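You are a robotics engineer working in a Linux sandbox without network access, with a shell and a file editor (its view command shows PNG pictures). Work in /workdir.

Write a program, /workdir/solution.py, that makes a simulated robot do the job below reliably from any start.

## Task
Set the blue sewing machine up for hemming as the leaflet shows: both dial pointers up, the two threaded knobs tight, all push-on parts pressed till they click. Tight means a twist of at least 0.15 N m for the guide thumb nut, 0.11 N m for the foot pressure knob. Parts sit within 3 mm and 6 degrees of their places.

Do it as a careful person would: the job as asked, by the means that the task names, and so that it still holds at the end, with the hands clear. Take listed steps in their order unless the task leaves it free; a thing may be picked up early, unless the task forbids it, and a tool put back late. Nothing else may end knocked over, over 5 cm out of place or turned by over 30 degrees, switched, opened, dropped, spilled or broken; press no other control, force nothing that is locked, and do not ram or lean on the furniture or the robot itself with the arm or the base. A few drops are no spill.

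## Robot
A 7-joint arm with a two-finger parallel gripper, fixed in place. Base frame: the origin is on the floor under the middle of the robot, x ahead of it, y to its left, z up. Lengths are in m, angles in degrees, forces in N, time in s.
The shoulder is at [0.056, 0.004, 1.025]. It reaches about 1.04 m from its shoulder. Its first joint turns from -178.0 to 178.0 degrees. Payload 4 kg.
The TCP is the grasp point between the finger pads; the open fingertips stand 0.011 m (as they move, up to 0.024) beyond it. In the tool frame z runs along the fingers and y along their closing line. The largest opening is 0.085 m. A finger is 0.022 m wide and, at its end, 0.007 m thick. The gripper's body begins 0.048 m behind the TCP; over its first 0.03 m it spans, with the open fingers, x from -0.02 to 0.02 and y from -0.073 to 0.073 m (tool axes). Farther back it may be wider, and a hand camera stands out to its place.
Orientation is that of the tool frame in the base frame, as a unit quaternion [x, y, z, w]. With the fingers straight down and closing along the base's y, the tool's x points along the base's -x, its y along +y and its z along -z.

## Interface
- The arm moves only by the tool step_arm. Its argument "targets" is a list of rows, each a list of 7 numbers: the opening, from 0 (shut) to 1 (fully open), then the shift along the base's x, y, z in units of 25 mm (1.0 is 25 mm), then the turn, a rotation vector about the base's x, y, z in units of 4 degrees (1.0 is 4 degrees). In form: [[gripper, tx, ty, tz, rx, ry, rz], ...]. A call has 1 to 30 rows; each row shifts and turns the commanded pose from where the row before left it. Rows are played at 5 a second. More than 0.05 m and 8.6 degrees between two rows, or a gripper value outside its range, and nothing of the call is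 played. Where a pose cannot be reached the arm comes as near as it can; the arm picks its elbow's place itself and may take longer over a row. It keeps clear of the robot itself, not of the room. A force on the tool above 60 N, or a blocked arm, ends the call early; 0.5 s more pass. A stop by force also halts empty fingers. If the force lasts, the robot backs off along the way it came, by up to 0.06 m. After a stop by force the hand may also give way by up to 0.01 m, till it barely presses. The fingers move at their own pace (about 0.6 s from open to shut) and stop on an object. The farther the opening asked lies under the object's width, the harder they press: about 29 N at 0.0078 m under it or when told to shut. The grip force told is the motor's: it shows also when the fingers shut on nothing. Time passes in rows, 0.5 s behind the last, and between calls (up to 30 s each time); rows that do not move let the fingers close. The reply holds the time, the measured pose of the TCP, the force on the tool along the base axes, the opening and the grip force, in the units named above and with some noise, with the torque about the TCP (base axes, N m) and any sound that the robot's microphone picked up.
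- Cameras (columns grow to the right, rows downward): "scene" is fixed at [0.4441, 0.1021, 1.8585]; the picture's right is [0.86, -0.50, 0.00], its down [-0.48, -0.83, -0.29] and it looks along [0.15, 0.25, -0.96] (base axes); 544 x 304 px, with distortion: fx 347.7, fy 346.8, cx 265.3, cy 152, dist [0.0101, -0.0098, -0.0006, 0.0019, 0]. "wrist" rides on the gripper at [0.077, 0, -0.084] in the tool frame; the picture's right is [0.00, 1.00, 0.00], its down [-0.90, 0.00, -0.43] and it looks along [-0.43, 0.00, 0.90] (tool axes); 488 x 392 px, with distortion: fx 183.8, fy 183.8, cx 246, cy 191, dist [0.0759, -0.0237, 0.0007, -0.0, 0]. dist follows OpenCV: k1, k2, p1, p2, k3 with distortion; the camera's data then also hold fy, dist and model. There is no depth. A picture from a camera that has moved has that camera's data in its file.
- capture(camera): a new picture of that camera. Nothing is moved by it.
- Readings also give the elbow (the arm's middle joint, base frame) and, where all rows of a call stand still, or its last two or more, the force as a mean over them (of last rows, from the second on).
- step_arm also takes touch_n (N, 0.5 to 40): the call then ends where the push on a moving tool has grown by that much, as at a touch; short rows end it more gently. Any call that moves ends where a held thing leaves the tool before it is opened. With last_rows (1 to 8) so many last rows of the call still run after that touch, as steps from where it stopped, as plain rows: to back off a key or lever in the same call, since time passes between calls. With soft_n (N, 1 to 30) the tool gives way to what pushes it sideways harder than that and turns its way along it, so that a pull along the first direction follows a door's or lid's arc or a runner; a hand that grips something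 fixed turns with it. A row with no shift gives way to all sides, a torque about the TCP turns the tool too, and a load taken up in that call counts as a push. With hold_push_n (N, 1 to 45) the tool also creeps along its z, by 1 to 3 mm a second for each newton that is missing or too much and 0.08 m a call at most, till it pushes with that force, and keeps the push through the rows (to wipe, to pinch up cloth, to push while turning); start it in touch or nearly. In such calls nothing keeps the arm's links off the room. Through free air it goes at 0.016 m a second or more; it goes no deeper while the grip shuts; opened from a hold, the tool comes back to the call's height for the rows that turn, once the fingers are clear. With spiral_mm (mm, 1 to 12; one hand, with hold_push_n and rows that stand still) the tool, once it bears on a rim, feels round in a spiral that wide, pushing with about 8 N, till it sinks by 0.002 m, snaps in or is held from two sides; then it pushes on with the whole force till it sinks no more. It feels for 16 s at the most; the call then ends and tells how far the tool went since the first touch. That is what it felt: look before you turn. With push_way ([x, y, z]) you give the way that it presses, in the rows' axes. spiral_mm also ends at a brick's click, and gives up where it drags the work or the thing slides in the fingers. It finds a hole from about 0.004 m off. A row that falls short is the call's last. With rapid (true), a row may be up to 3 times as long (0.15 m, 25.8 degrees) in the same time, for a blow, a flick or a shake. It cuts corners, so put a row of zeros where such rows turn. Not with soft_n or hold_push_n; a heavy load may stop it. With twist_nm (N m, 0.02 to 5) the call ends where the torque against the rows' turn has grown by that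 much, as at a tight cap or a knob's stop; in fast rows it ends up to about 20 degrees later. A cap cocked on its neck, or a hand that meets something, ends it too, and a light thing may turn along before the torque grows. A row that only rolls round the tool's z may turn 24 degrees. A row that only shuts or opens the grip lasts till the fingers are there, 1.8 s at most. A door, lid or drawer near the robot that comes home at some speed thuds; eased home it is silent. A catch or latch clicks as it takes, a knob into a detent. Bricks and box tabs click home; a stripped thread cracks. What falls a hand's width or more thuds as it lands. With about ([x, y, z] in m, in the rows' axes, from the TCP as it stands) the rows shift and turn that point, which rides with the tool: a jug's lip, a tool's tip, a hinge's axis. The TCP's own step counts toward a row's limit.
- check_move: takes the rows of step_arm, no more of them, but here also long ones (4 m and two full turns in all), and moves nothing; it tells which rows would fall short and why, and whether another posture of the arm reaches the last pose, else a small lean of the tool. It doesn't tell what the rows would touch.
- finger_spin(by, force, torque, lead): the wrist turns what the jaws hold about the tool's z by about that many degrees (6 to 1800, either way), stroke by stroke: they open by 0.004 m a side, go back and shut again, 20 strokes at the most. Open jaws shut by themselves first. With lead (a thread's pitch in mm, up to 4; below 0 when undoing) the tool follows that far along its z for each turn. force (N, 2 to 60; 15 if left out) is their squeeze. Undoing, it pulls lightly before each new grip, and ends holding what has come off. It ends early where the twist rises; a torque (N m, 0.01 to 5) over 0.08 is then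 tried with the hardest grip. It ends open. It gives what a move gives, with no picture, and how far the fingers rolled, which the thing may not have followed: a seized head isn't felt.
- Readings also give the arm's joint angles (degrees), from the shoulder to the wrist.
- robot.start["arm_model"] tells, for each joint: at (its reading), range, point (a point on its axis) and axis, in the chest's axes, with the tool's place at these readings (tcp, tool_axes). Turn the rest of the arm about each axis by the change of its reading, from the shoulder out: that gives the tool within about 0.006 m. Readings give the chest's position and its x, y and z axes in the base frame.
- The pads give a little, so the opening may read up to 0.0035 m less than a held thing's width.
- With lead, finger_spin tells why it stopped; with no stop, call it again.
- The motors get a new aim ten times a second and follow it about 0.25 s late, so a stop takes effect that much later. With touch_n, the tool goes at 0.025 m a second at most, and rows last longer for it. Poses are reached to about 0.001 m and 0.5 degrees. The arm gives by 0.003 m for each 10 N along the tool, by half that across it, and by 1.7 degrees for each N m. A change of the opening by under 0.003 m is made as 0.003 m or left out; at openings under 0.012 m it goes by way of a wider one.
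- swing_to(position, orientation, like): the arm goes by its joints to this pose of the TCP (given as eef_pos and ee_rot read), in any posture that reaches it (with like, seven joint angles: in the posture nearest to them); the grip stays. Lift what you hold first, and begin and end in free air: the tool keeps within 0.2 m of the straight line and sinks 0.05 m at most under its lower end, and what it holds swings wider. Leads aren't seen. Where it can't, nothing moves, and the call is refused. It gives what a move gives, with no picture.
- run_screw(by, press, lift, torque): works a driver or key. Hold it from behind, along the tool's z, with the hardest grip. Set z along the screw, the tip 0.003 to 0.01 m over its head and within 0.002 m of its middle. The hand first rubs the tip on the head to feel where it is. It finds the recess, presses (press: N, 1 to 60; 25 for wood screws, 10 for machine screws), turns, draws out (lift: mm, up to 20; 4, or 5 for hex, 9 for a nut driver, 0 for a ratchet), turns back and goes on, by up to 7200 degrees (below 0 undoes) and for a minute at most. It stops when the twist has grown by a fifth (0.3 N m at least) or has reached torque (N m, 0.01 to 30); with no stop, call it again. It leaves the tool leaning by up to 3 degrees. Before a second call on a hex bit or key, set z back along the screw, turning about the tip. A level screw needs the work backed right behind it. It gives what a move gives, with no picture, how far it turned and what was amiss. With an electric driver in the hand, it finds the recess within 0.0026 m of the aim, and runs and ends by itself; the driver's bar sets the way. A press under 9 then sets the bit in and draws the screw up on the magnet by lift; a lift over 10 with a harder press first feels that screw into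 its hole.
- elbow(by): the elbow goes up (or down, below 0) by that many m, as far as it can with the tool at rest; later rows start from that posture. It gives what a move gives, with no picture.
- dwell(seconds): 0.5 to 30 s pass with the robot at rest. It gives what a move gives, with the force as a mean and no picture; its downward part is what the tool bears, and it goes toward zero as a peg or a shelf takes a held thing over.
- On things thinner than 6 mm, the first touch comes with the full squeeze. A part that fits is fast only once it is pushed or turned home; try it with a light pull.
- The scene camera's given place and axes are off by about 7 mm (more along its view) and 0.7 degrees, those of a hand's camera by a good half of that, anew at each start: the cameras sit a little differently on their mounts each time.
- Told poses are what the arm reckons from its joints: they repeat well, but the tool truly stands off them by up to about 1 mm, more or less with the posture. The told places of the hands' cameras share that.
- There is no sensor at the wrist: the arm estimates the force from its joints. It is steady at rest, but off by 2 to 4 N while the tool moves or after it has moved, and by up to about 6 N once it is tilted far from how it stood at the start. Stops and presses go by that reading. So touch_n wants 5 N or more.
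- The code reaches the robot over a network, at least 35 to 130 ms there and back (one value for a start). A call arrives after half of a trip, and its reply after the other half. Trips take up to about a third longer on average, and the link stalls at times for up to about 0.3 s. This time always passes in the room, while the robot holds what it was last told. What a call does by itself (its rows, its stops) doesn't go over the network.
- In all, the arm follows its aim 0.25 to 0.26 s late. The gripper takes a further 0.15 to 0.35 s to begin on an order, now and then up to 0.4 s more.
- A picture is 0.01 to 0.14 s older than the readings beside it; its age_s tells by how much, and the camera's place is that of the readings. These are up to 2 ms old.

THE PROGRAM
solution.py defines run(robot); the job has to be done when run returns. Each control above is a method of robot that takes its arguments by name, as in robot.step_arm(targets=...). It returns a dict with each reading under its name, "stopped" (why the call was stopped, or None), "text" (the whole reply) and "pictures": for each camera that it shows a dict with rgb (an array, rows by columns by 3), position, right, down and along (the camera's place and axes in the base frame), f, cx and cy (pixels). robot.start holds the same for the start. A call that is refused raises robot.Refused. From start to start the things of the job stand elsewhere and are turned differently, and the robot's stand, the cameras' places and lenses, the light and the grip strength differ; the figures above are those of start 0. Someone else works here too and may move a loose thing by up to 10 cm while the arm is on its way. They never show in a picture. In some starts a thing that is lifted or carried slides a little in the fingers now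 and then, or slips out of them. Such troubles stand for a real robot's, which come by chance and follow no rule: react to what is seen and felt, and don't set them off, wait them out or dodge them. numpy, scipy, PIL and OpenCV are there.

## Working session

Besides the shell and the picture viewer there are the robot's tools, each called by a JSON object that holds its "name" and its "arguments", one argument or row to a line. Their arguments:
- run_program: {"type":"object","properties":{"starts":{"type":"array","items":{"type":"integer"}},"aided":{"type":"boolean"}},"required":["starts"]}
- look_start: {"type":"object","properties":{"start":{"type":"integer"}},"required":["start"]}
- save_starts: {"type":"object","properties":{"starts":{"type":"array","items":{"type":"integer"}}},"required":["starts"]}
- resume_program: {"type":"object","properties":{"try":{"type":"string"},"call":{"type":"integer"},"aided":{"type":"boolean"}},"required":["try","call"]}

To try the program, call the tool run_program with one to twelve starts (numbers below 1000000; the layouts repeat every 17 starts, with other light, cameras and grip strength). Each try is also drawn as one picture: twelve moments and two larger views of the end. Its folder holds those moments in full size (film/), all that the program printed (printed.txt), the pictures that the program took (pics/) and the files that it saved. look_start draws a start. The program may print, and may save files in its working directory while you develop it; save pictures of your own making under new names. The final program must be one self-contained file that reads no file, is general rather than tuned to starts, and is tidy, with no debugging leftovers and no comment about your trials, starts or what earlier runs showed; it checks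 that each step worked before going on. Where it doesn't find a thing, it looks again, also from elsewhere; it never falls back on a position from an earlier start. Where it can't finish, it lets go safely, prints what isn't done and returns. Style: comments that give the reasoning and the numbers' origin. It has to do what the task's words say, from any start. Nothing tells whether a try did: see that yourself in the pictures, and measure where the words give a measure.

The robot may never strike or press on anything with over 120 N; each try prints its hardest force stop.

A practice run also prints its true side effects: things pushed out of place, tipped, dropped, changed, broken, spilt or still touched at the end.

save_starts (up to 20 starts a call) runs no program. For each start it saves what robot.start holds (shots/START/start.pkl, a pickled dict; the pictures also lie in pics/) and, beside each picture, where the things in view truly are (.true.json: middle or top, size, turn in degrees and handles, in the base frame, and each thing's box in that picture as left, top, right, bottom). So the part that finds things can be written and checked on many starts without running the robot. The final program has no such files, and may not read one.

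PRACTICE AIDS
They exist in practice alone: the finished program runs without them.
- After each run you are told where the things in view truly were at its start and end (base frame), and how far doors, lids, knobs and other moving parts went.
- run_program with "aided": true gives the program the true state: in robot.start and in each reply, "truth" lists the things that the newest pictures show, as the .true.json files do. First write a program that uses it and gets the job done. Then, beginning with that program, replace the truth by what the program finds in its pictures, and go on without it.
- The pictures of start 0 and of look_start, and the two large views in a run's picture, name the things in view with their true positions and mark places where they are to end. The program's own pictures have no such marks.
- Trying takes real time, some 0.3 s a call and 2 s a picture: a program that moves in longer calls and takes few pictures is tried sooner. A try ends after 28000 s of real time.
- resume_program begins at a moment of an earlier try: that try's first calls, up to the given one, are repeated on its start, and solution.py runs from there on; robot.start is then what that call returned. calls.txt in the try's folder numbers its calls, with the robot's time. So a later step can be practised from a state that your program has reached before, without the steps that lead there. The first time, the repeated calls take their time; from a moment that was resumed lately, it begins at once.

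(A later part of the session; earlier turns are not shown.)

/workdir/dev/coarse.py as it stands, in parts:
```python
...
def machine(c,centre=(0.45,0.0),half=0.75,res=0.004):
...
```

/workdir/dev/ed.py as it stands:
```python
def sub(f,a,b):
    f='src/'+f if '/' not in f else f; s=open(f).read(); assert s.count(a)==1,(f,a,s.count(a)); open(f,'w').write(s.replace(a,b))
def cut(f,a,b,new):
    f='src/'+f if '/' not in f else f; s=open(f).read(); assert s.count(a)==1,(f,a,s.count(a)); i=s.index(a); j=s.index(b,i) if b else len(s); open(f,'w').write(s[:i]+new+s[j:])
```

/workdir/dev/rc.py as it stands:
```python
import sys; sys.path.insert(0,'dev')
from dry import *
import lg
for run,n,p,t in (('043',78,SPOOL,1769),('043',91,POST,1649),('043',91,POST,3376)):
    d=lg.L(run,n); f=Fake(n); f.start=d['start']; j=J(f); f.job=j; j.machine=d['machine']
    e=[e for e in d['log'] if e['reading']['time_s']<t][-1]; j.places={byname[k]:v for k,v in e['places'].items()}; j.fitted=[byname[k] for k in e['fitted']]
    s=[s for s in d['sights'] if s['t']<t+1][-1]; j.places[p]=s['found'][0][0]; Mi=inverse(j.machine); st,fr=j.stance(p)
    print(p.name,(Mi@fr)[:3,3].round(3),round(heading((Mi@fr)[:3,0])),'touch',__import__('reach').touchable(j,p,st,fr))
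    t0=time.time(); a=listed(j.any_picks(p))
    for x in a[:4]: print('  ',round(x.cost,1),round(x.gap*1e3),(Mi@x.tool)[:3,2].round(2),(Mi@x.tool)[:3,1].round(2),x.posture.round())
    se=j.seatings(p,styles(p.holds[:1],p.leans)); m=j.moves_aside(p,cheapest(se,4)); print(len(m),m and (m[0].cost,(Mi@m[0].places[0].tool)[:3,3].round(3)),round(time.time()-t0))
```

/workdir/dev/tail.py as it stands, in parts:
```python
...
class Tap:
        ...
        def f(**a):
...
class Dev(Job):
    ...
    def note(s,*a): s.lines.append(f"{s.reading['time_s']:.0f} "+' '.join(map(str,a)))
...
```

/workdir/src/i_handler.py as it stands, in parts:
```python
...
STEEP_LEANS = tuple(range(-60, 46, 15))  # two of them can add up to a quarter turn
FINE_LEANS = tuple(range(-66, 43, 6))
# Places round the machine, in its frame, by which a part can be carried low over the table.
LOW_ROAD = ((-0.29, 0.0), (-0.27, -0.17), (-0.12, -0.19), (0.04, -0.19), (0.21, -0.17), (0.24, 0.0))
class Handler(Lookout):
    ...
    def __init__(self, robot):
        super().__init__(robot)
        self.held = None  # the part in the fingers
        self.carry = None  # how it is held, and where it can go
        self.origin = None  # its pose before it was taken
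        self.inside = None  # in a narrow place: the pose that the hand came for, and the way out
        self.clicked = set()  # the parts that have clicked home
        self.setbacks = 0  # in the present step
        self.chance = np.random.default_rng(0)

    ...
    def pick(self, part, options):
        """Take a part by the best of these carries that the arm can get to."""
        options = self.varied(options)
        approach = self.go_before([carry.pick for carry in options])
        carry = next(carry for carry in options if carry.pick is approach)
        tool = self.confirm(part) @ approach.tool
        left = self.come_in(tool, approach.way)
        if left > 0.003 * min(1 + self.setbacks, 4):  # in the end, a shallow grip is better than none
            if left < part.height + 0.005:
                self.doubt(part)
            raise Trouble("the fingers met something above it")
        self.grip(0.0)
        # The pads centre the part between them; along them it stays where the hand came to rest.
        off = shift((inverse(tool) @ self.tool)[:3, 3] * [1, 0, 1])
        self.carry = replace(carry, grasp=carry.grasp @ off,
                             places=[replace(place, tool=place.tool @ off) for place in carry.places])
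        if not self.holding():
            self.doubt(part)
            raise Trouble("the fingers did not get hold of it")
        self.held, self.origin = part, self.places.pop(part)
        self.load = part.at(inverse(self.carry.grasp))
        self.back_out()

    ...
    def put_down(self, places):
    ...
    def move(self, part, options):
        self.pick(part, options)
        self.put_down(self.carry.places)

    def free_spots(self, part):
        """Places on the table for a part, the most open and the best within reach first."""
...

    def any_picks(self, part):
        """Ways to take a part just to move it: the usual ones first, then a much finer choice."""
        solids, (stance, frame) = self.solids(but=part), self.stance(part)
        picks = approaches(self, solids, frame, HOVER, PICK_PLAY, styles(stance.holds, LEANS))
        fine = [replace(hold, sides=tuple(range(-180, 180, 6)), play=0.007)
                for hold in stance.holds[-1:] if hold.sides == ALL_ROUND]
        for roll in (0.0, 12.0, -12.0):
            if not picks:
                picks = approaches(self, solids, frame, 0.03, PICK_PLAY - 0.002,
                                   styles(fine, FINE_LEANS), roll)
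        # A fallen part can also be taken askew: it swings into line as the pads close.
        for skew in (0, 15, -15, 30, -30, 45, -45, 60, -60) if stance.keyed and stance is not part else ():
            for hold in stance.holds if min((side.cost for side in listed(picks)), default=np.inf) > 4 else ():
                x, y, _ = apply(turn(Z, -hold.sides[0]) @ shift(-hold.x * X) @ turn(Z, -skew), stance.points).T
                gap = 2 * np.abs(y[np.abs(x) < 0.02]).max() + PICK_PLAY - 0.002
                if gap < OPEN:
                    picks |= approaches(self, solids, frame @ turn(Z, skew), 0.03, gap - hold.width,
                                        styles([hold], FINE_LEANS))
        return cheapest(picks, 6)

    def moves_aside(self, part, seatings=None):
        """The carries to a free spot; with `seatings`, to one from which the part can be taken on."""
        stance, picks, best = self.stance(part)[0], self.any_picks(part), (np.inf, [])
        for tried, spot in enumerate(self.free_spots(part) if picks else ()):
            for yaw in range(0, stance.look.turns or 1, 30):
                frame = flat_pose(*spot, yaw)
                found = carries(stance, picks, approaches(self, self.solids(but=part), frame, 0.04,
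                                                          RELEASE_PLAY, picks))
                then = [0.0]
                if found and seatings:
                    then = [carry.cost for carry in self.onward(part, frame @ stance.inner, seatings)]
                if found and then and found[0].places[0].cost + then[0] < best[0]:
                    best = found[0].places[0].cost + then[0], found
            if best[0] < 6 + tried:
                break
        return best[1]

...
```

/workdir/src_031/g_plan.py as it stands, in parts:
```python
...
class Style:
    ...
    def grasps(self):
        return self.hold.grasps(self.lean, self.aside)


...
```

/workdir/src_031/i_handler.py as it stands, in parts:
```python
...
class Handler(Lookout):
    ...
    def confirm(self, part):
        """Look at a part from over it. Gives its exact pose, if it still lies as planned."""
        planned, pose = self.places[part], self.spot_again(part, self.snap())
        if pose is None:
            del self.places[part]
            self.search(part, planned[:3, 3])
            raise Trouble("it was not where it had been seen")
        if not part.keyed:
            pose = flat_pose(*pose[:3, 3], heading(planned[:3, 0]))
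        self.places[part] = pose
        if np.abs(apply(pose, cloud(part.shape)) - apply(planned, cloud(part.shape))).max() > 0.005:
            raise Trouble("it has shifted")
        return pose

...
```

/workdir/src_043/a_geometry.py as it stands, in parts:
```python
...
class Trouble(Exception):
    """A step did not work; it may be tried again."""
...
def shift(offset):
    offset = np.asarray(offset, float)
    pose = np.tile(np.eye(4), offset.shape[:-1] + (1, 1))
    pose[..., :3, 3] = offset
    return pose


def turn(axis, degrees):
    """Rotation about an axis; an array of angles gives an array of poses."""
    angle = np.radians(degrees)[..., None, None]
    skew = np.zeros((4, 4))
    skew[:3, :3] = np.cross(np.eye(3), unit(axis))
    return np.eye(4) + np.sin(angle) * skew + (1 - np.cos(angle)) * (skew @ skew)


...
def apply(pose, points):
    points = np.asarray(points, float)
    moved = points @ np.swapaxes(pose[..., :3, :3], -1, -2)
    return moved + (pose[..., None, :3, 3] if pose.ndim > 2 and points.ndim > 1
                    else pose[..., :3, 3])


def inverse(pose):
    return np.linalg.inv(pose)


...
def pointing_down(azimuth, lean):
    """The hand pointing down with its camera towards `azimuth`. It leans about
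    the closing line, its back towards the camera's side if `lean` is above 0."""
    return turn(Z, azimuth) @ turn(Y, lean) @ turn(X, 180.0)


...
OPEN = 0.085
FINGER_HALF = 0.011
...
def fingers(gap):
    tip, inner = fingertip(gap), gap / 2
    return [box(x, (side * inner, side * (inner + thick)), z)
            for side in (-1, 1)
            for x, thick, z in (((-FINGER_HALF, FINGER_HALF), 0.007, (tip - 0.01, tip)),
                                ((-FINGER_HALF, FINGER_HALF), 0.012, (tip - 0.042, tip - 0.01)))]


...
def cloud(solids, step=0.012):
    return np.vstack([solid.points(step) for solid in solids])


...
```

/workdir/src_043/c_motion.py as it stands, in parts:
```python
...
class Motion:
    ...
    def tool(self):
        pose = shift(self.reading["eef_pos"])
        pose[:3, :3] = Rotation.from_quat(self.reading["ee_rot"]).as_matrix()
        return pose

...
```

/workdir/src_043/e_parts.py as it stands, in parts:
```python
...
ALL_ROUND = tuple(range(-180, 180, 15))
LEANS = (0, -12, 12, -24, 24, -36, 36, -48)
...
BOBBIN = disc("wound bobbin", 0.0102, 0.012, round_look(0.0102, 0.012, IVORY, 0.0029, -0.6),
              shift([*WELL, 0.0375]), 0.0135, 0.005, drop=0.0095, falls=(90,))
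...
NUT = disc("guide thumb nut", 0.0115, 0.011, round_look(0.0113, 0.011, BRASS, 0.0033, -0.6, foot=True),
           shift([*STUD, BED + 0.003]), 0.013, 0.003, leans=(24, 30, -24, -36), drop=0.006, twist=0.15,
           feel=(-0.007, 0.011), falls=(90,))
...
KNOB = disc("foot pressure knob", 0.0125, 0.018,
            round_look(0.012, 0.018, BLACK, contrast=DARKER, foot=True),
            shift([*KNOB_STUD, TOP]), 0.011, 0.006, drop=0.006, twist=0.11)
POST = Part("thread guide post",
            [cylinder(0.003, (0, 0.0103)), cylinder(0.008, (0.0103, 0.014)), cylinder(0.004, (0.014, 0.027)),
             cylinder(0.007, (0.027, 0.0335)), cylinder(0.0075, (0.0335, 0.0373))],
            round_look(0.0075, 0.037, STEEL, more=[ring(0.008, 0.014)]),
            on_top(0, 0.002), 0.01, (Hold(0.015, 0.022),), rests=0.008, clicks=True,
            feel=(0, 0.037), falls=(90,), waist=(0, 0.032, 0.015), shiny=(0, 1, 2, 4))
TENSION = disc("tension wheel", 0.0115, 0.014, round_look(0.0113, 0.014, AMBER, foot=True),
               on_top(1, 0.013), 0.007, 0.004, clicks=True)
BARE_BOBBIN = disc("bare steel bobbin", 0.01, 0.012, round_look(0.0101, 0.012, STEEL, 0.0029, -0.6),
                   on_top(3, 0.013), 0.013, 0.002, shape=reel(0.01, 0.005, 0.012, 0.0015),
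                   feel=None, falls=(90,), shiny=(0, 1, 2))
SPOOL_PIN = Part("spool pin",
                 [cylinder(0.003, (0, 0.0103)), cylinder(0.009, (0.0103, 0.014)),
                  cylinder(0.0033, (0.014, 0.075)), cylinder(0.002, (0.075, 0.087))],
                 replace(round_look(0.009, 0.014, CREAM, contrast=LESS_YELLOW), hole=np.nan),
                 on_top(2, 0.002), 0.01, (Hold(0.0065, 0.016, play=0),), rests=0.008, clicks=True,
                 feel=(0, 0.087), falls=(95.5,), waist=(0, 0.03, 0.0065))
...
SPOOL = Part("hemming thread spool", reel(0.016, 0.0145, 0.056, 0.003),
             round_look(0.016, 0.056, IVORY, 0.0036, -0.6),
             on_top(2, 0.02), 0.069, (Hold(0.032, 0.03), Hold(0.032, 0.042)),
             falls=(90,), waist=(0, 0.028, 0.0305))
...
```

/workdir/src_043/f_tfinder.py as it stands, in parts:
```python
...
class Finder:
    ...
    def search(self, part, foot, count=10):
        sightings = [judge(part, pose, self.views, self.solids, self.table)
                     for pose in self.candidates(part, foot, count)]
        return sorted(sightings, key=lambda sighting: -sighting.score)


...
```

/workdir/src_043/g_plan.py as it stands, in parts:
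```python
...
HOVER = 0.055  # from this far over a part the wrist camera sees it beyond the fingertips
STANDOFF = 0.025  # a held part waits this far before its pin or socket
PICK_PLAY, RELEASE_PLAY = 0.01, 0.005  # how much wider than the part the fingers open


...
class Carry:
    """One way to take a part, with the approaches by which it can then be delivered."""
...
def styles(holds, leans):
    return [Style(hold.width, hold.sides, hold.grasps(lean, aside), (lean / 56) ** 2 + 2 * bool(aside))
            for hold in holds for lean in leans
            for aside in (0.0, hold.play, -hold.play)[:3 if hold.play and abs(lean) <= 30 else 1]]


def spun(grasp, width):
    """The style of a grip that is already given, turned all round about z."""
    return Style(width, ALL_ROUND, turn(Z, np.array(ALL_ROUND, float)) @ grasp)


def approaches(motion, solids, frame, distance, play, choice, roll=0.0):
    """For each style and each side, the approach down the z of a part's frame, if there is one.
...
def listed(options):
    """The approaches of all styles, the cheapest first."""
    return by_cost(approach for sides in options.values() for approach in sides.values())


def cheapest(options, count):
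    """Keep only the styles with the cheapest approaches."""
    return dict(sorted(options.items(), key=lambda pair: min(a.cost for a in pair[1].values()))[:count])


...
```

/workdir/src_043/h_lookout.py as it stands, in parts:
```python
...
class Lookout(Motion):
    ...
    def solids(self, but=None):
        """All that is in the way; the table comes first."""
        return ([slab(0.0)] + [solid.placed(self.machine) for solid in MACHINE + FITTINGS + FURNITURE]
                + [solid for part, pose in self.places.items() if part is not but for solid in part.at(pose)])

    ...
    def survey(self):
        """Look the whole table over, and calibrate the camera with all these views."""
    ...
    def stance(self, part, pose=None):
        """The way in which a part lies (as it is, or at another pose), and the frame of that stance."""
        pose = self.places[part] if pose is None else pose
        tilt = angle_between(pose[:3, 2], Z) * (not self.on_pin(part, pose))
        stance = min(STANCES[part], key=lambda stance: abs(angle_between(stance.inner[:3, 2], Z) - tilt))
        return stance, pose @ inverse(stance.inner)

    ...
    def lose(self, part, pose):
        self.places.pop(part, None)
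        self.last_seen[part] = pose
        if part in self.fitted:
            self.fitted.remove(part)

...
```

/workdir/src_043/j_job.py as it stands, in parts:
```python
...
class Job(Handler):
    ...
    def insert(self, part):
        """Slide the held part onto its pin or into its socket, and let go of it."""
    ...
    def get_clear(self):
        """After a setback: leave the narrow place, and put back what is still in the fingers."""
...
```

```bash
cd /workdir; cat src/d_vision.py src/f_sight.py
```

```text
# ------------------------------------------------------------------- vision
# An outline is an n x 4 x 3 array. For each of its points it holds the place, the
# direction of the edge, the outward direction, and the weights of red, green and
# blue by which the inside exceeds the outside (all zero where that is not known).

ANY, DARKER, LIGHTER = (0, 0, 0), (-0.6, -0.6, -0.6), (0.6, 0.6, 0.6)
LESS_BLUE, LESS_YELLOW = (1, 0, -1), (-0.5, 0, 1)


def outline(points, along, out, contrast):
    return np.stack(np.broadcast_arrays(points, unit(along), unit(out), np.array(contrast, float)), 1)


def ring(radius, z, x=0.0, y=0.0, contrast=ANY):
    count = int(np.clip(radius / 0.0004, 10, 48))
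    out = turn(Z, np.arange(count) * 360 / count)[:, :3, 0]
    return outline([x, y, z] + radius * out, np.cross(Z, out), out, contrast)


def line(a, b, out, contrast=ANY, step=0.004):
    a, b = np.array(a, float), np.array(b, float)
    count = max(3, int(np.linalg.norm(b - a) / step))
    return outline(a + (np.arange(count)[:, None] + 1) / (count + 1) * (b - a), b - a, out, contrast)


def polygon(corners, z, contrast=ANY, step=0.004):
    """A level outline through corners that run anticlockwise."""
    corners = np.c_[corners, np.full(len(corners), z)]
    return np.vstack([line(a, b, np.cross(b - a, Z), contrast, step)
                      for a, b in zip(corners, np.roll(corners, -1, 0))])


def rectangle(x, y, z, contrast=ANY, step=0.004):
    return polygon([(x[0], y[0]), (x[1], y[0]), (x[1], y[1]), (x[0], y[1])], z, contrast, step)


def moved(pose, edges):
    edges = edges.copy()
    edges[:, :3] = edges[:, :3] @ pose[:3, :3].T
    edges[:, 0] += pose[:3, 3]
    return edges


def contour(solid, eye):
    """The outline of a solid as seen from `eye`: a box's edges, or a cylinder's rims and flanks."""
    x, y, z = solid.half
    if solid.rounding:
        eye = apply(inverse(solid.frame), eye)
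        aside = np.degrees(np.arccos(x / max(x, np.hypot(*eye[:2]))))
        corners = x * turn(Z, heading(eye) + np.array([-aside, aside]))[:, :3, 0]
        edges = [ring(x, -z), ring(x, z)]
    else:
        corners = np.array([(-x, -y, 0), (x, -y, 0), (x, y, 0), (-x, y, 0)])
        edges = [polygon(corners[:, :2], height, step=0.003) for height in (-z, z)]
    if z > 0.003:
        edges += [line(corner - z * Z, corner + z * Z, corner, step=0.002) for corner in corners]
    return moved(solid.frame, np.vstack(edges))


def silhouette(solids, eye):
    """Those edges of a thing that stand against its background, as seen from `eye`."""
    edges = np.vstack([contour(solid, eye) for solid in solids])
    sight = unit(edges[:, 0] - eye)
    aside = 0.0008 * unit(np.cross(edges[:, 1], sight))
    rays = edges[:, 0] + np.arange(-0.04, 0.04, 0.0015)[:, None, None] * sight
    one, other = (distance_to(solids, rays + offset).min(0) < 0.0002 for offset in (aside, -aside))
    return edges[one != other]


def glint(solid):
    """The bright band along the top of a shiny cylinder that lies along x."""
    (x, _, z), (radius, _, half) = solid.frame[:3, 3], solid.half
    return rectangle((x - half, x + half), (-0.55 * radius, 0.55 * radius), z + 0.9 * radius, LIGHTER, 0.0015)


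class View:
    """A picture with its camera. From the arm's readings a wrist picture knows the hand in it."""

    def __init__(self, picture, reading=None, mount=np.eye(4)):
        self.rgb = picture["rgb"].astype(np.float32)
        self.focal = np.array([picture["f"], picture.get("fy", picture["f"])])
        self.centre = np.array([picture["cx"], picture["cy"]])
        self.dist = np.array(picture.get("dist", np.zeros(5)))
        self.told = shift(picture["position"])
        axes = np.array([picture["right"], picture["down"], picture["along"]]).T
        self.told[:3, :3] = Rotation.from_matrix(axes).as_matrix()
        self.hand = []
        if reading:
            # Counting from the TCP's reading keeps seeing and moving in one frame.
            self.tool = self.told @ inverse(CAMERA)
            self.tool[:3, 3] = reading["eef_pos"]
            self.told, self.posture = self.tool @ CAMERA, np.array(reading["joint angles"])
            gap = reading["finger_gap"]
            self.hand = [solid.placed(self.tool) for solid in fingers(gap) + hand_body(gap)]
        self.news = np.ones(self.rgb.shape[:2], np.float32)  # where edges count; see `compare`
        self.seat(mount)
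        self.mask_hand()

    def seat(self, mount):
        """Correct the camera's told pose by how it truly sits on its mount."""
        self.pose = self.told @ mount
        self.eye = self.pose[:3, 3]

    def mask_hand(self):
        self.free = self.uncovered(self.hand, 4)

    def uncovered(self, solids, margin):
        """A mask of the pixels on which none of the solids shows."""
        covered = np.zeros(self.rgb.shape[:2], np.uint8)
        for solid in solids:
            points = solid.points(max(0.008, solid.half.max() / 6))
            points = points[(points - self.eye) @ self.pose[:3, 2] > 0.02]
            if len(points):
                cv2.fillConvexPoly(covered, cv2.convexHull(self.project(points).astype(np.int32)), 1)
        free = 1 - cv2.dilate(covered, np.ones((2 * margin + 1,) * 2)).astype(np.float32)
        free[:3] = free[-3:] = free[:, :3] = free[:, -3:] = 0
        return free

    def compare(self, earlier, anyway):
        """Let only those edges count that are new since an earlier picture from the same place,
        or that lie on the solids `anyway`. The arm comes back to within two pixels."""
        now, then = (np.log(cv2.GaussianBlur(view.rgb, (0, 0), 1.0) + 12) for view in (self, earlier))
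        now, near = now - np.median(now - then), np.ones((5, 5))
        changed = np.maximum(now - cv2.dilate(then, near), cv2.erode(then, near) - now).max(2) > 0.07
        self.news = np.maximum(cv2.dilate(np.float32(changed), np.ones((7, 7))), 1 - self.uncovered(anyway, 4))

    def project(self, points):
        """Pixels of base-frame points; those behind or far beside land outside."""
        local = (points - self.eye) @ self.pose[:3, :3]
        flat = local[..., :2] / np.maximum(local[..., 2:], 1e-3)
        r2 = np.minimum((flat ** 2).sum(-1, keepdims=True), 3.0)
        k1, k2, p1, p2, k3 = self.dist
        cross = 2 * flat[..., :1] * flat[..., 1:]
        bent = (flat * (1 + r2 * (k1 + r2 * (k2 + r2 * k3)))
                + cross * [p1, p2] + (r2 + 2 * np.minimum(flat ** 2, 3.0)) * [p2, p1])
        return bent * self.focal + self.centre

    def sample(self, pixels, image=None, method=cv2.INTER_LINEAR):
        grid = np.clip(pixels, -99, 9999).reshape(len(pixels), -1, 2).astype(np.float32)
        values = cv2.remap(self.rgb if image is None else image, grid, None, method)
        return values.reshape(pixels.shape[:-1] + values.shape[2:])

    def sees(self, points, solids=()):
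        """Which points are in the picture, and hidden neither by the hand nor by a solid."""
        seen = self.sample(self.project(points), self.free) > 0.99
        if seen.any() and len(solids):
            away = np.r_[0.002:0.02:0.003, 0.02:0.3:0.012][:, None, None]
            towards = self.eye - points[seen]
            rays = points[seen] + away * unit(towards)
            before = away[..., 0] < np.linalg.norm(towards, axis=-1)
            seen[seen] = ~((distance_to(solids, rays) < -0.0006) & before).any(0)
        return seen

    def trace(self, edges, reach):
        """Look across each outline point for the strongest edge within `reach` pixels.
        Gives its pixel, the normal there, and how clearly (0 to 1) it runs as it should."""
        at = self.project(edges[:, 0])
        along = unit(self.project(edges[:, 0] + 1e-4 * edges[:, 1]) - at)
        normal = along[:, ::-1] * [1, -1]
        outward = self.project(edges[:, 0] + 1e-4 * edges[:, 2]) - at
        normal *= np.where((normal * outward).sum(1, keepdims=True) < 0, -1, 1)
        steps = np.arange(-reach - 1, reach + 1.01, 0.25)
        grid = (at[:, None, None] + steps[:, None, None] * normal[:, None, None]
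                + np.array([[-0.8], [0], [0.8]]) * along[:, None, None])
        profile = self.sample(grid, method=cv2.INTER_CUBIC).mean(2)
        drop = (profile[:, :-6] - profile[:, 6:]) / (profile.mean(1, keepdims=True) + 12)
        strength = np.where(edges[:, 3].any(1)[:, None], np.einsum("nsc,nc->ns", drop, edges[:, 3]),
                            np.linalg.norm(drop, axis=2))
        peak = strength[:, 1:-1].argmax(1) + 1
        low, top, high = (strength[np.arange(len(at)), peak + k] for k in (-1, 0, 1))
        between = np.clip(0.5 * (low - high) / np.minimum(low - 2 * top + high, -1e-9), -1, 1)
        found = at + (steps[peak + 3] + 0.25 * between)[:, None] * normal
        ends = self.sample(found[:, None] + np.array([[-0.75], [0.75]]) * along[:, None])
        lengthwise = np.linalg.norm((ends[:, 0] - ends[:, 1]) / (ends.mean(1) + 12), axis=1)
        clear = np.clip(1 - (2 * lengthwise ** 2 + 0.05 ** 2) / np.maximum(top, 0.01) ** 2, 0, 1)
        return found, normal, clear * (top >= np.maximum(low, high)) * self.sample(found, self.news)


def fit_edges(scene, spread, reaches):
    """Find the unknowns for which the outlines of `scene(unknowns)`, pairs of view and
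    outline, lie on the pictures' edges. `spread` is how far each may be from zero.
    Gives the unknowns and, for each pair, the share of points that lie on an edge."""
    values, probes = np.zeros(len(spread)), np.diag(spread) / 100
    for reach in reaches:
        traced = [view.trace(edges, reach) for view, edges in scene(values)]

        def gaps(values):
            return [((view.project(edges[:, 0]) - at) * normal).sum(1)
                    for (view, edges), (at, normal, _) in zip(scene(values), traced)]

        gap, clear = np.concatenate(gaps(values)), np.concatenate([trace[2] for trace in traced])
        slopes = np.array([np.concatenate(gaps(values + probe)) - gap for probe in probes]).T * 100
        change = np.zeros(len(spread))
        for _ in range(8):
            # Points that caught a wrong edge lose their weight; a pixel is good to about 0.5.
            weight = 4 * clear / (1 + ((gap + slopes @ change) / max(0.4, reach / 4)) ** 2)
            change = -np.linalg.solve(slopes.T * weight @ slopes + np.eye(len(spread)),
                                      slopes.T * weight @ gap + values / spread)
        values = values + change * spread
    return values, np.array([np.mean(np.sqrt(trace[2]) * np.exp(-gap ** 4))
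                             for gap, trace in zip(gaps(values), traced)])


def freedom(*spreads):
    """The moves for `align`: shifts along and turns (radians) about a thing's own axes."""
    return np.diag(spreads)[np.flatnonzero(spreads)]


def align(views, outline_from, pose, moves, solids=(), reaches=(2.5, 1.5)):
    """Lay a thing's outline, which may depend on where it is seen from, on the pictures. `moves`
    are the likely changes of its pose. Gives the pose and the share of the outline that fits."""
    shown = [(view, outline_from(apply(inverse(pose), view.eye))) for view in views]
    shown = [(view, edges[view.sees(moved(pose, edges)[:, 0], solids)]) for view, edges in shown]
    shown = [(view, seen) for view, seen in shown if len(seen) >= 6]
    if not shown:
        return pose, 0.0

    def scene(values):
        return [(view, moved(pose @ nudge(values @ moves), seen)) for view, seen in shown]

    values, shares = fit_edges(scene, np.ones(len(moves)), reaches)
    return pose @ nudge(values @ moves), np.average(shares, weights=[len(seen) for _, seen in shown])


# ------------------------------------------------------- finding the machine

MACHINE_EDGES = np.vstack([
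    rectangle((-0.103, 0.103), (-0.022, 0.022), TOP, DARKER, 0.007),  # the black patch
    ring(0.0167, WELL_RIM, *WELL, LESS_BLUE),
    rectangle((-0.1725, -0.0973), (-0.0489, 0.0011), BED + 0.0006, LESS_BLUE),  # needle plate
])
# The far edge and the tip of each open finger's pad, in the tool frame.
FINGER_EDGES = np.vstack([
    edge for y, tip in ((-OPEN / 2, fingertip(OPEN)), (OPEN / 2, fingertip(OPEN)))
    for edge in (line((-FINGER_HALF, y, -0.022), (-FINGER_HALF, y, tip), -X, DARKER),
                 line((-FINGER_HALF, y, tip), (0.008, y, tip), Z, DARKER, 0.003))])


def level_grid(frame, x, y, step):
    """Points of a level rectangle in a frame, row by row along y."""
    grid = np.meshgrid(np.arange(*x, step), np.arange(*y, step), [0.0])
    return apply(frame, np.stack(grid, -1)[:, :, 0])


def blueness(rgb):
    """About 0.4 more for the machine's paint than for grey, and less for the room and the green mat."""
    return np.log(rgb + 10) @ np.float32([-1, -2, 3])


def bluest_place(view):
    """The middle of the bluest bright patch, of about the machine's size, that the arm can reach."""
    grid = level_grid(shift((TABLE + TOP / 2) * Z), (-0.3, 0.9), (-0.9, 0.9), 0.01)
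    pixels = view.project(grid)
    rgb, reach = view.sample(pixels), np.linalg.norm(grid[..., :2], axis=2)
    counts = (view.sample(pixels, view.free) > 0.5) & (rgb.sum(2) > 250) & (reach > 0.35) & (reach < 0.85)
    blue = np.where(counts, np.maximum(blueness(rgb) - np.percentile(blueness(rgb[counts]), 90), 0), 0)
    return grid.reshape(-1, 3)[cv2.GaussianBlur(blue, (0, 0), 6).argmax()]


def spot_machine(view):
    """Seek the machine's top, a black patch in a blue frame, under the camera.
    Gives a score (0.7 or more for the machine, under 0.4 for anything else) and its pose."""
    step = 0.004
    grid = level_grid(flat_pose(*view.eye[:2], TABLE + TOP), *[(-0.5, 0.5)] * 2, step)
    pixels = view.project(grid)
    rgb, free = view.sample(pixels), view.sample(pixels, view.free) > 0.5
    layers = np.dstack([np.log(rgb + 10).mean(2), blueness(rgb)])
    layers[~free] = np.median(layers[free], 0)
    best = (-1.0, None)
    for yaw in heading(view.eye) - np.arange(0, 181, 3.0):  # it faces its user
        x, y, _ = np.moveaxis(apply(turn(Z, -yaw), level_grid(np.eye(4), *[(-0.172, 0.174)] * 2, step)), 2, 0)
        patch = (abs(x) < 0.1) & (abs(y) < 0.019)
        sides = [(abs(x) < 0.1) & (abs(y - across) < 0.004) for across in (-0.028, 0.028)]
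        sides.append((x > -0.165) & (x < -0.107) & (abs(y) < 0.03))
        light, blue = np.min([cv2.filter2D(layers, -1, np.float32(side / side.sum() - patch / patch.sum()))
                              for side in sides], 0).transpose(2, 0, 1)
        score = np.maximum(light, 0) * np.clip(blue / 0.2, 0, 1)
        at = np.unravel_index(score.argmax(), score.shape)
        if score[at] > best[0]:
            best = (score[at], flat_pose(*grid[at][:2], TABLE, yaw))
    return best


def calibrate(views, machine, mount, reaches):
    """Fit the machine's pose and the camera's seat to all views at once. The machine's
    edges fix the camera's turn; the open fingers fix its place against the hand.
    Gives both, and the share of the machine's outline that fits."""
    solids = [solid.placed(machine) for solid in MACHINE + FITTINGS]
    shown = [(view, MACHINE_EDGES[view.sees(moved(machine, MACHINE_EDGES)[:, 0], solids)]) for view in views]
    shown = [(view, edges) for view, edges in shown if len(edges) > 25]

    def poses(values):
        return machine @ nudge(np.r_[values[:3], 0, 0, values[3]]), mount @ nudge(values[4:])

    def scene(values):
        pose, seat = poses(values)
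        for view in views:
            view.seat(seat)
        return ([(view, moved(pose, edges)) for view, edges in shown]
                + [(view, moved(view.tool, FINGER_EDGES)) for view in views])

    # The arm's reckoning of heights is off by up to 2 mm, which only many views can show.
    spread = [0.01, 0.01, 0.002 if len(views) > 1 else 1e-5, 0.03] + [0.004] * 3 + [0.006] * 3
    values, shares = fit_edges(scene, np.array(spread), reaches)
    scene(values)
    return *poses(values), shares[:len(shown)].mean() if shown else 0.0
```

```bash
cd /workdir; cat src/f_tfinder.py; python3 - <<'E'
import ast,re,collections
src=open('solution.py').read(); t=ast.parse(src)
names=collections.Counter(re.findall(r'[A-Za-z_]\w*',src))
for n in ast.walk(t):
    if isinstance(n,(ast.FunctionDef,ast.ClassDef)) and names[n.name]<2: print('unused def',n.name)
    if isinstance(n,ast.Name) and isinstance(n.ctx,ast.Store) and names[n.id]<2: print('unused name',n.id,n.lineno)
    if isinstance(n,ast.Attribute) and isinstance(n.ctx,ast.Store) and len(re.findall(r'\.'+n.attr+r'\b',src))<2: print('unused attr',n.attr,n.lineno)
    if isinstance(n,ast.FunctionDef):
        used={m.id for m in ast.walk(n) if isinstance(m,ast.Name) and isinstance(m.ctx,ast.Load)}
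        for a in n.args.args:
            if a.arg not in used and a.arg!='self': print('unused arg',n.name,a.arg)
        for m in ast.walk(n):
            if isinstance(m,ast.Name) and isinstance(m.ctx,ast.Store) and m.id not in used and m.id!='_': print('unused local',n.name,m.id)
print([(i+1,len(l)) for i,l in enumerate(src.split('\n')) if len(l)>115])
E
```

```text
# --------------------------------------------------------- finding the parts

CONVINCING = 0.3
SHADES = np.array([[1, -1, 0], [-0.75, 1.75, -1], [1 / 3, 1 / 3, 1 / 3]])


def shades(rgb):
    """Redness, yellowness and lightness, which a change of light only shifts."""
    return np.log(rgb + 6) @ SHADES.T


def table_shades(views, machine):
    """The bare table round the machine is what the parts' colours are measured against."""
    spots = level_grid(machine, (-0.2, 0.25), (-0.27, 0.15), 0.02).reshape(-1, 3)
    solids = [solid.placed(machine) for solid in MACHINE]
    return np.median(np.vstack([shades(view.sample(view.project(spots)))[view.sees(spots, solids)]
                                for view in views]), 0)


@dataclass
class Sighting:
    part: Part
    pose: np.ndarray
    score: float  # up to 1; see CONVINCING

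    @property
    def middle(self):
        return apply(self.pose, self.part.middle)


class Finder:
    """Seeks parts in a level rectangle, in one view or in many at once."""

    STEP = 0.0015

    def __init__(self, views, frame, x, y, solids, table):
        self.views, self.frame, self.solids, self.table = views, frame, solids, table
        self.corner = np.array([x[0], y[0]])
        # Projecting every fourth point is enough; the others are interpolated.
        self.grid = level_grid(frame @ shift([1.5 * self.STEP, 1.5 * self.STEP, 0]), x, y, 4 * self.STEP)
        self.masks = [view.free * view.uncovered(solids, 1) for view in views]
        self.fields = {}

    def field(self, height):
        """The edges of all views, laid over each other on a level at this height. Only what
        truly is at that height adds up. Angles are doubled, so light and dark count alike."""
        if height not in self.fields:
            total, weights = 0, 0
            grid = self.grid + height * Z
            for view, mask in zip(self.views, self.masks):
                away = np.linalg.norm(view.eye - grid, axis=2)
                steep = np.clip(((view.eye[2] - grid[..., 2]) / away - 0.5) / 0.4, 0, 1)
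                layers = np.dstack([view.project(grid), steep / away ** 2, away / view.focal[0] / self.STEP])
                layers = cv2.resize(layers.astype(np.float32), None, fx=4, fy=4)
                pixels, weight, coarseness = layers[..., :2], layers[..., 2], layers[..., 3]
                level = np.log(view.sample(pixels, cv2.GaussianBlur(view.rgb, (0, 0), 0.6)) + 12)
                dx, dy = (cv2.Sobel(level, -1, *order, scale=1 / 8) for order in ((1, 0), (0, 1)))
                doubled = np.dstack([(dx * dx - dy * dy).sum(2), 2 * (dx * dy).sum(2)])
                faint = (0.05 / np.maximum(coarseness, 1)) ** 2
                weight = weight * (view.sample(pixels, mask) > 0.99)
                doubled *= (view.sample(pixels, view.news) / (np.linalg.norm(doubled, axis=2) + faint))[..., None]
                total += doubled * weight[..., None]
                weights += weight
            self.fields[height] = total / np.maximum(weights, 0.5)[..., None]
        return self.fields[height]

    def candidates(self, part, foot, count):
        """The poses at which the edges best follow the outline of the part's top."""
        look = part.look
        edges = look.edges[np.abs(look.edges[:, 0, 2] - look.top) < look.depth]
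        under = np.trunc((look.top - edges[:, 0, 2]) / 0.007) * 0.009
        levels = np.round((foot + look.top - under) / 0.003) * 0.003
        half = int(part.radius / self.STEP) + 2
        best, best_yaw = np.full(self.field(levels[0]).shape[:2], -1.0), 0.0
        for yaw in np.arange(0, look.turns or 1, np.degrees(0.003 / part.radius)):
            fit = 0
            for level in set(levels):
                turned = moved(turn(Z, yaw), edges[levels == level])
                columns, rows = (np.round(turned[:, 0, :2] / self.STEP).astype(int) + half).T
                twice = 2 * np.radians(heading(turned[:, 1]) + 90)
                kernel = np.zeros((2 * half + 1, 2 * half + 1, 2), np.float32)
                np.add.at(kernel, (rows, columns), np.c_[np.cos(twice), np.sin(twice)] / len(edges))
                fit += sum(cv2.filter2D(self.field(level)[..., k], -1, kernel[..., k],
                                        borderType=cv2.BORDER_CONSTANT) for k in (0, 1))
            best_yaw, best = np.where(fit > best, yaw, best_yaw), np.maximum(best, fit)
        rows, columns = np.nonzero((best == cv2.dilate(best, np.ones((9, 9)))) & (best > 0.15))
        return [self.frame @ flat_pose(*self.corner + self.STEP * np.array([columns[k], rows[k]]),
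                                       foot, best_yaw[rows[k], columns[k]])
                for k in np.argsort(-best[rows, columns])[:count]]

    def search(self, part, foot, count=10):
        sightings = [judge(part, pose, self.views, self.solids, self.table)
                     for pose in self.candidates(part, foot, count)]
        return sorted(sightings, key=lambda sighting: -sighting.score)


def strangeness(part, pose, views, solids, table):
    """How unlike the part's colours those at this pose are, in squared spreads."""
    look, costs, holes = part.look, [], []
    points = apply(pose, np.vstack([look.top * Z, look.face]))
    # The face may be in shadow or in a glare, where the picture's channels run into their limit.
    usual, spread = np.array(look.colour)
    gains = np.arange(-1.5, 2.01, 0.1)
    full = table + usual + gains[:, None] * Z
    expected = shades(np.clip(np.exp(full @ inverse(SHADES).T) - 6, 0, 253))
    left = np.linalg.norm(expected[:, :2], axis=1) / np.linalg.norm(full[:, :2], axis=1)
    tolerance = np.maximum(np.minimum(left, 1)[:, None] * spread * [1, 1, 0], [0.05, 0.03, 0.1])
    for view in views:
        seen, rgb = view.sees(points, solids), view.sample(view.project(points))
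        if seen.mean() > 0.25:
            face = shades(np.median(rgb[1:][seen[1:]], 0))
            misses = (face - expected) / tolerance
            costs.append(min(30, ((misses ** 2).sum(1) + (gains / spread[2]) ** 2).min()))
            holes += [shades(rgb[0])[2] - face[2]] * int(seen[0])
    hole = np.nan_to_num(max(np.median(holes), -0.7) - look.hole) if holes else 0.0
    return np.mean(costs or 30) + (hole / 0.22) ** 2


def judge(part, pose, views, solids, table, leaning=False):
    """Lay a part's outline on the views, and score outline and colours together.
    A part that may be `leaning` on something is free to rise and tilt as well."""
    views = [view for view in views if angle_between(view.eye - pose[:3, 3], pose[:3, 2]) < 58]
    views = sorted(views, key=lambda view: np.linalg.norm(view.eye - pose[:3, 3]))
    solids = [solid for solid in solids if solid.distance(pose[:3, 3]) < 0.25]
    views = [view for view in views if view.sees(apply(pose, part.look.face[::3]), solids).mean() > 0.25]
    if strangeness(part, pose, views, solids, table) > 25:
        return Sighting(part, pose, 0.0)
    moves = freedom(0.004, 0.004, 0.006 * leaning, 0.15 * leaning, 0.15 * leaning, 0.1 * part.keyed)
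    for reaches in ((7, 5), (4, 2.5), (2.5, 1.5)) if leaning else ((2.5, 1.5),):
        pose, share = align(views[:4], part.outline, pose, moves, solids + part.at(pose), reaches)
    return Sighting(part, pose, share * np.exp(-strangeness(part, pose, views, solids, table) / 16))


def assign(sightings):
    """Give each part the sighting that suits all of them best: no two parts in one place."""
    parts = list(dict.fromkeys(sighting.part for sighting in sightings))
    spots, chosen = [], {}
    for sighting in sorted(sightings, key=lambda sighting: -sighting.score):
        near = [np.linalg.norm(sighting.pose[:2, 3] - spot) < 0.012 for spot in spots] + [True]
        if near.index(True) == len(spots):
            spots.append(sighting.pose[:2, 3])
        chosen.setdefault((parts.index(sighting.part), near.index(True)), sighting)
    worth = np.zeros((len(parts), len(spots)))
    for pair, sighting in chosen.items():
        worth[pair] = np.log(max(sighting.score / CONVINCING, 1))
    return {chosen[pair].part: chosen[pair].pose
            for pair in zip(*linear_sum_assignment(worth, maximize=True)) if worth[pair] > 0}
[(1335, 119), (1378, 116), (1473, 116), (1590, 122), (1615, 121), (1923, 117), (2035, 122), (2073, 118)]
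```

```bash
cd /workdir; export OMP_NUM_THREADS=1 OPENBLAS_NUM_THREADS=1; python3 - <<'E'
import sys; sys.path.insert(0,'dev')
from ed import *
cut('src/i_handler.py','    def any_picks(self, part):','    def moves_aside(','''    def any_picks(self, part):
        """Ways to take a part just to move it: the usual ones first, then a much finer choice."""
        solids, (stance, frame) = self.solids(but=part), self.stance(part)
        picks = approaches(self, solids, frame, HOVER, PICK_PLAY, styles(stance.holds, LEANS))
        fine = [replace(hold, sides=tuple(range(-180, 180, 6)), play=0.007)
                for hold in stance.holds[-1:] if hold.sides == ALL_ROUND]
        for roll in (0.0, 12.0, -12.0):
            if not picks:
                picks = approaches(self, solids, frame, 0.03, TIGHT_PLAY, styles(fine, FINE_LEANS), roll)
        for skew in SKEWS if stance.keyed and stance is not part else ():
            if all(pick.cost > 4 for pick in listed(picks)):
                picks |= self.picks_askew(part, skew)
        return cheapest(picks, 6)

    def picks_askew(self, part, skew):
        """A fallen part can be taken at an angle, by fingers that open wide enough to pass it:
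        it swings into line as the pads close."""
        (stance, frame), picks = self.stance(part), {}
        for hold in stance.holds:
            along, across, _ = apply(inverse(turn(Z, skew) @ shift(hold.x * X) @ turn(Z, hold.sides[0])),
                                     stance.points).T
            gap = 2 * np.abs(across[np.abs(along) < 2 * FINGER_HALF]).max() + TIGHT_PLAY
            if gap < OPEN:
                picks |= approaches(self, self.solids(but=part), frame @ turn(Z, skew), 0.03, gap - hold.width,
                                    styles([hold], FINE_LEANS))
        return picks

''')
sub('src/i_handler.py','''FINE_LEANS = tuple(range(-66, 43, 6))
''','''FINE_LEANS = tuple(range(-66, 43, 6))  # beyond these the hand's body or its camera meets the table
SKEWS = (0, 15, -15, 30, -30, 45, -45, 60, -60)
''')
sub('src/g_plan.py','''PICK_PLAY, RELEASE_PLAY = 0.01, 0.005  # how much wider than the part the fingers open
''','''# How much wider than the part the fingers open. A close look tells its place to about 2 mm.
PICK_PLAY, TIGHT_PLAY, RELEASE_PLAY = 0.01, 0.008, 0.005
''')
E
grep -n "def cut" -A6 dev/ed.py; sed -n '/def any_picks/,/def moves_aside/p' src/i_handler.py | tail -5
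cat > dev/xskew.py <<'E'

class XS(Dev):
    force_skew=None
    def any_picks(s,p):
        if s.force_skew is None or s.stance(p)[0] is p: return super().any_picks(p)
        return cheapest(s.picks_askew(p,s.force_skew),6)
    def tip(s,p):
        if p not in s.places: s.search(p)
        st=styles(p.holds[:1],(30,)); pk=approaches(s,s.solids(but=p),s.places[p],HOVER,PICK_PLAY,st)
        opts=[Carry(y.width,y.grasps[k],a,[a]) for y in pk for k,a in pk[y].items()]
        if not opts: raise Trouble('no tip pick')
        s.pick(p,opts); g=s.carry.grasp; tool=pointing_down(0.,-60); pts=apply(tool@inverse(g),p.points)
        low=min(pts[:,2].min(),apply(tool,cloud(fingers(s.carry.width)))[:,2].min()-.002); tool=shift(-np.r_[pts[:,:2].mean(0),low])@tool
        for spot in s.free_spots(p):
            pl=listed(approaches(s,s.solids(but=p),shift(spot),.04,RELEASE_PLAY,[spun(tool,s.carry.width)]))
            if pl: break
        s.put_down(pl)
        if p in s.places: s.lose(p,s.places[p])
    def skewed(s,p,k):
        if p not in s.places: s.search(p)
        s.force_skew=k; f=s.moves_aside(p); s.force_skew=None; s.note('SKEW',p.name,k,len(f),f and round(f[0].pick.gap*1e3))
        if f:
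            s.move(p,f); s.note('LAID',(apply(inverse(s.machine),(s.places.get(p,s.last_seen.get(p))@shift(p.middle))[:3,3])*1e3).round())
            if p in s.places: s.lose(p,s.places[p])
    def once(s,f,*a):
        try: s.setbacks=0; s.get_clear(); f(*a)
        except Trouble as t: s.note('TROUBLE',s.part.name,t)
    def run(s):
        s.survey(); k=int(abs(s.machine[0,3])*1e6); rng=np.random.default_rng(k)
        for p,sk in (((SPOOL,POST,SPOOL_PIN)[rng.integers(3)],(45,-60)),((BARE_BOBBIN,BOBBIN,KNOB,TENSION,NUT)[rng.integers(5)],(-15,30))):
            s.part=p; s.once(s.tip,p)
            for x in sk: s.once(s.skewed,p,x)
            s.once(lambda: p in s.places or s.search(p))
        print('\n'.join(l for l in s.lines if 'SIGHT' not in l and 'REFUSED' not in l))
DEV=XS
E
dev/build.sh; python3 dev/rc.py; dev/build.sh dev/tail.py dev/xskew.py; python3 -c "import solution"
```

```text
3:def cut(f,a,b,new):
4-    f='src/'+f if '/' not in f else f; s=open(f).read(); assert s.count(a)==1,(f,a,s.count(a)); i=s.index(a); j=s.index(b,i) if b else len(s); open(f,'w').write(s[:i]+new+s[j:])
                picks |= approaches(self, self.solids(but=part), frame @ turn(Z, skew), 0.03, gap - hold.width,
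                                    styles([hold], FINE_LEANS))
        return picks

    def moves_aside(self, part, seatings=None):
hemming thread spool [0.03  0.164 0.   ] -140 touch 48
   0.8 70 [-0.48  0.34 -0.81] [0.57 0.82 0.  ] [ 38.  74.  -0.  33. -37.  60.  77.]
   0.9 70 [-0.55  0.38 -0.74] [-0.57 -0.82  0.  ] [ 36.  73.  -0.  39. -46.  56. -93.]
   0.9 70 [-0.55  0.38 -0.74] [0.57 0.82 0.  ] [ 36.  73.  -0.  39. -46.  56.  87.]
   1.0 70 [-0.41  0.29 -0.87] [0.57 0.82 0.  ] [ 40.  77.  -0.  24. -28.  66.  68.]
3 (1.2565843406562525, array([ 0.233, -0.132,  0.028])) 11
thread guide post [-0.123  0.071  0.   ] 19 touch 11
   3.8 51 [-0.06 -0.3  -0.95] [ 0.98 -0.19  0.  ] [ 27.  77.  -0.  18. -11.  99. -38.]
1 (3.8970945083755475, array([-0.248, -0.223,  0.027])) 18
thread guide post [-0.113  0.056  0.   ] 7 touch 0
0 [] 9
```

```bash
cd /workdir; python3 - <<'E'
import sys; sys.path.insert(0,'dev')
from ed import *
sub('src/i_handler.py','''        self.held, self.origin = part, self.places.pop(part)
''','''        del self.places[part]
        self.held, self.origin = part, self.held_pose
''')
sub('src/i_handler.py','''# its pose before it was taken''','''# its pose when the pads closed on it''')
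E
dev/build.sh dev/tail.py dev/xskew.py; python3 -c "import solution"
```

```text
(no output)
```

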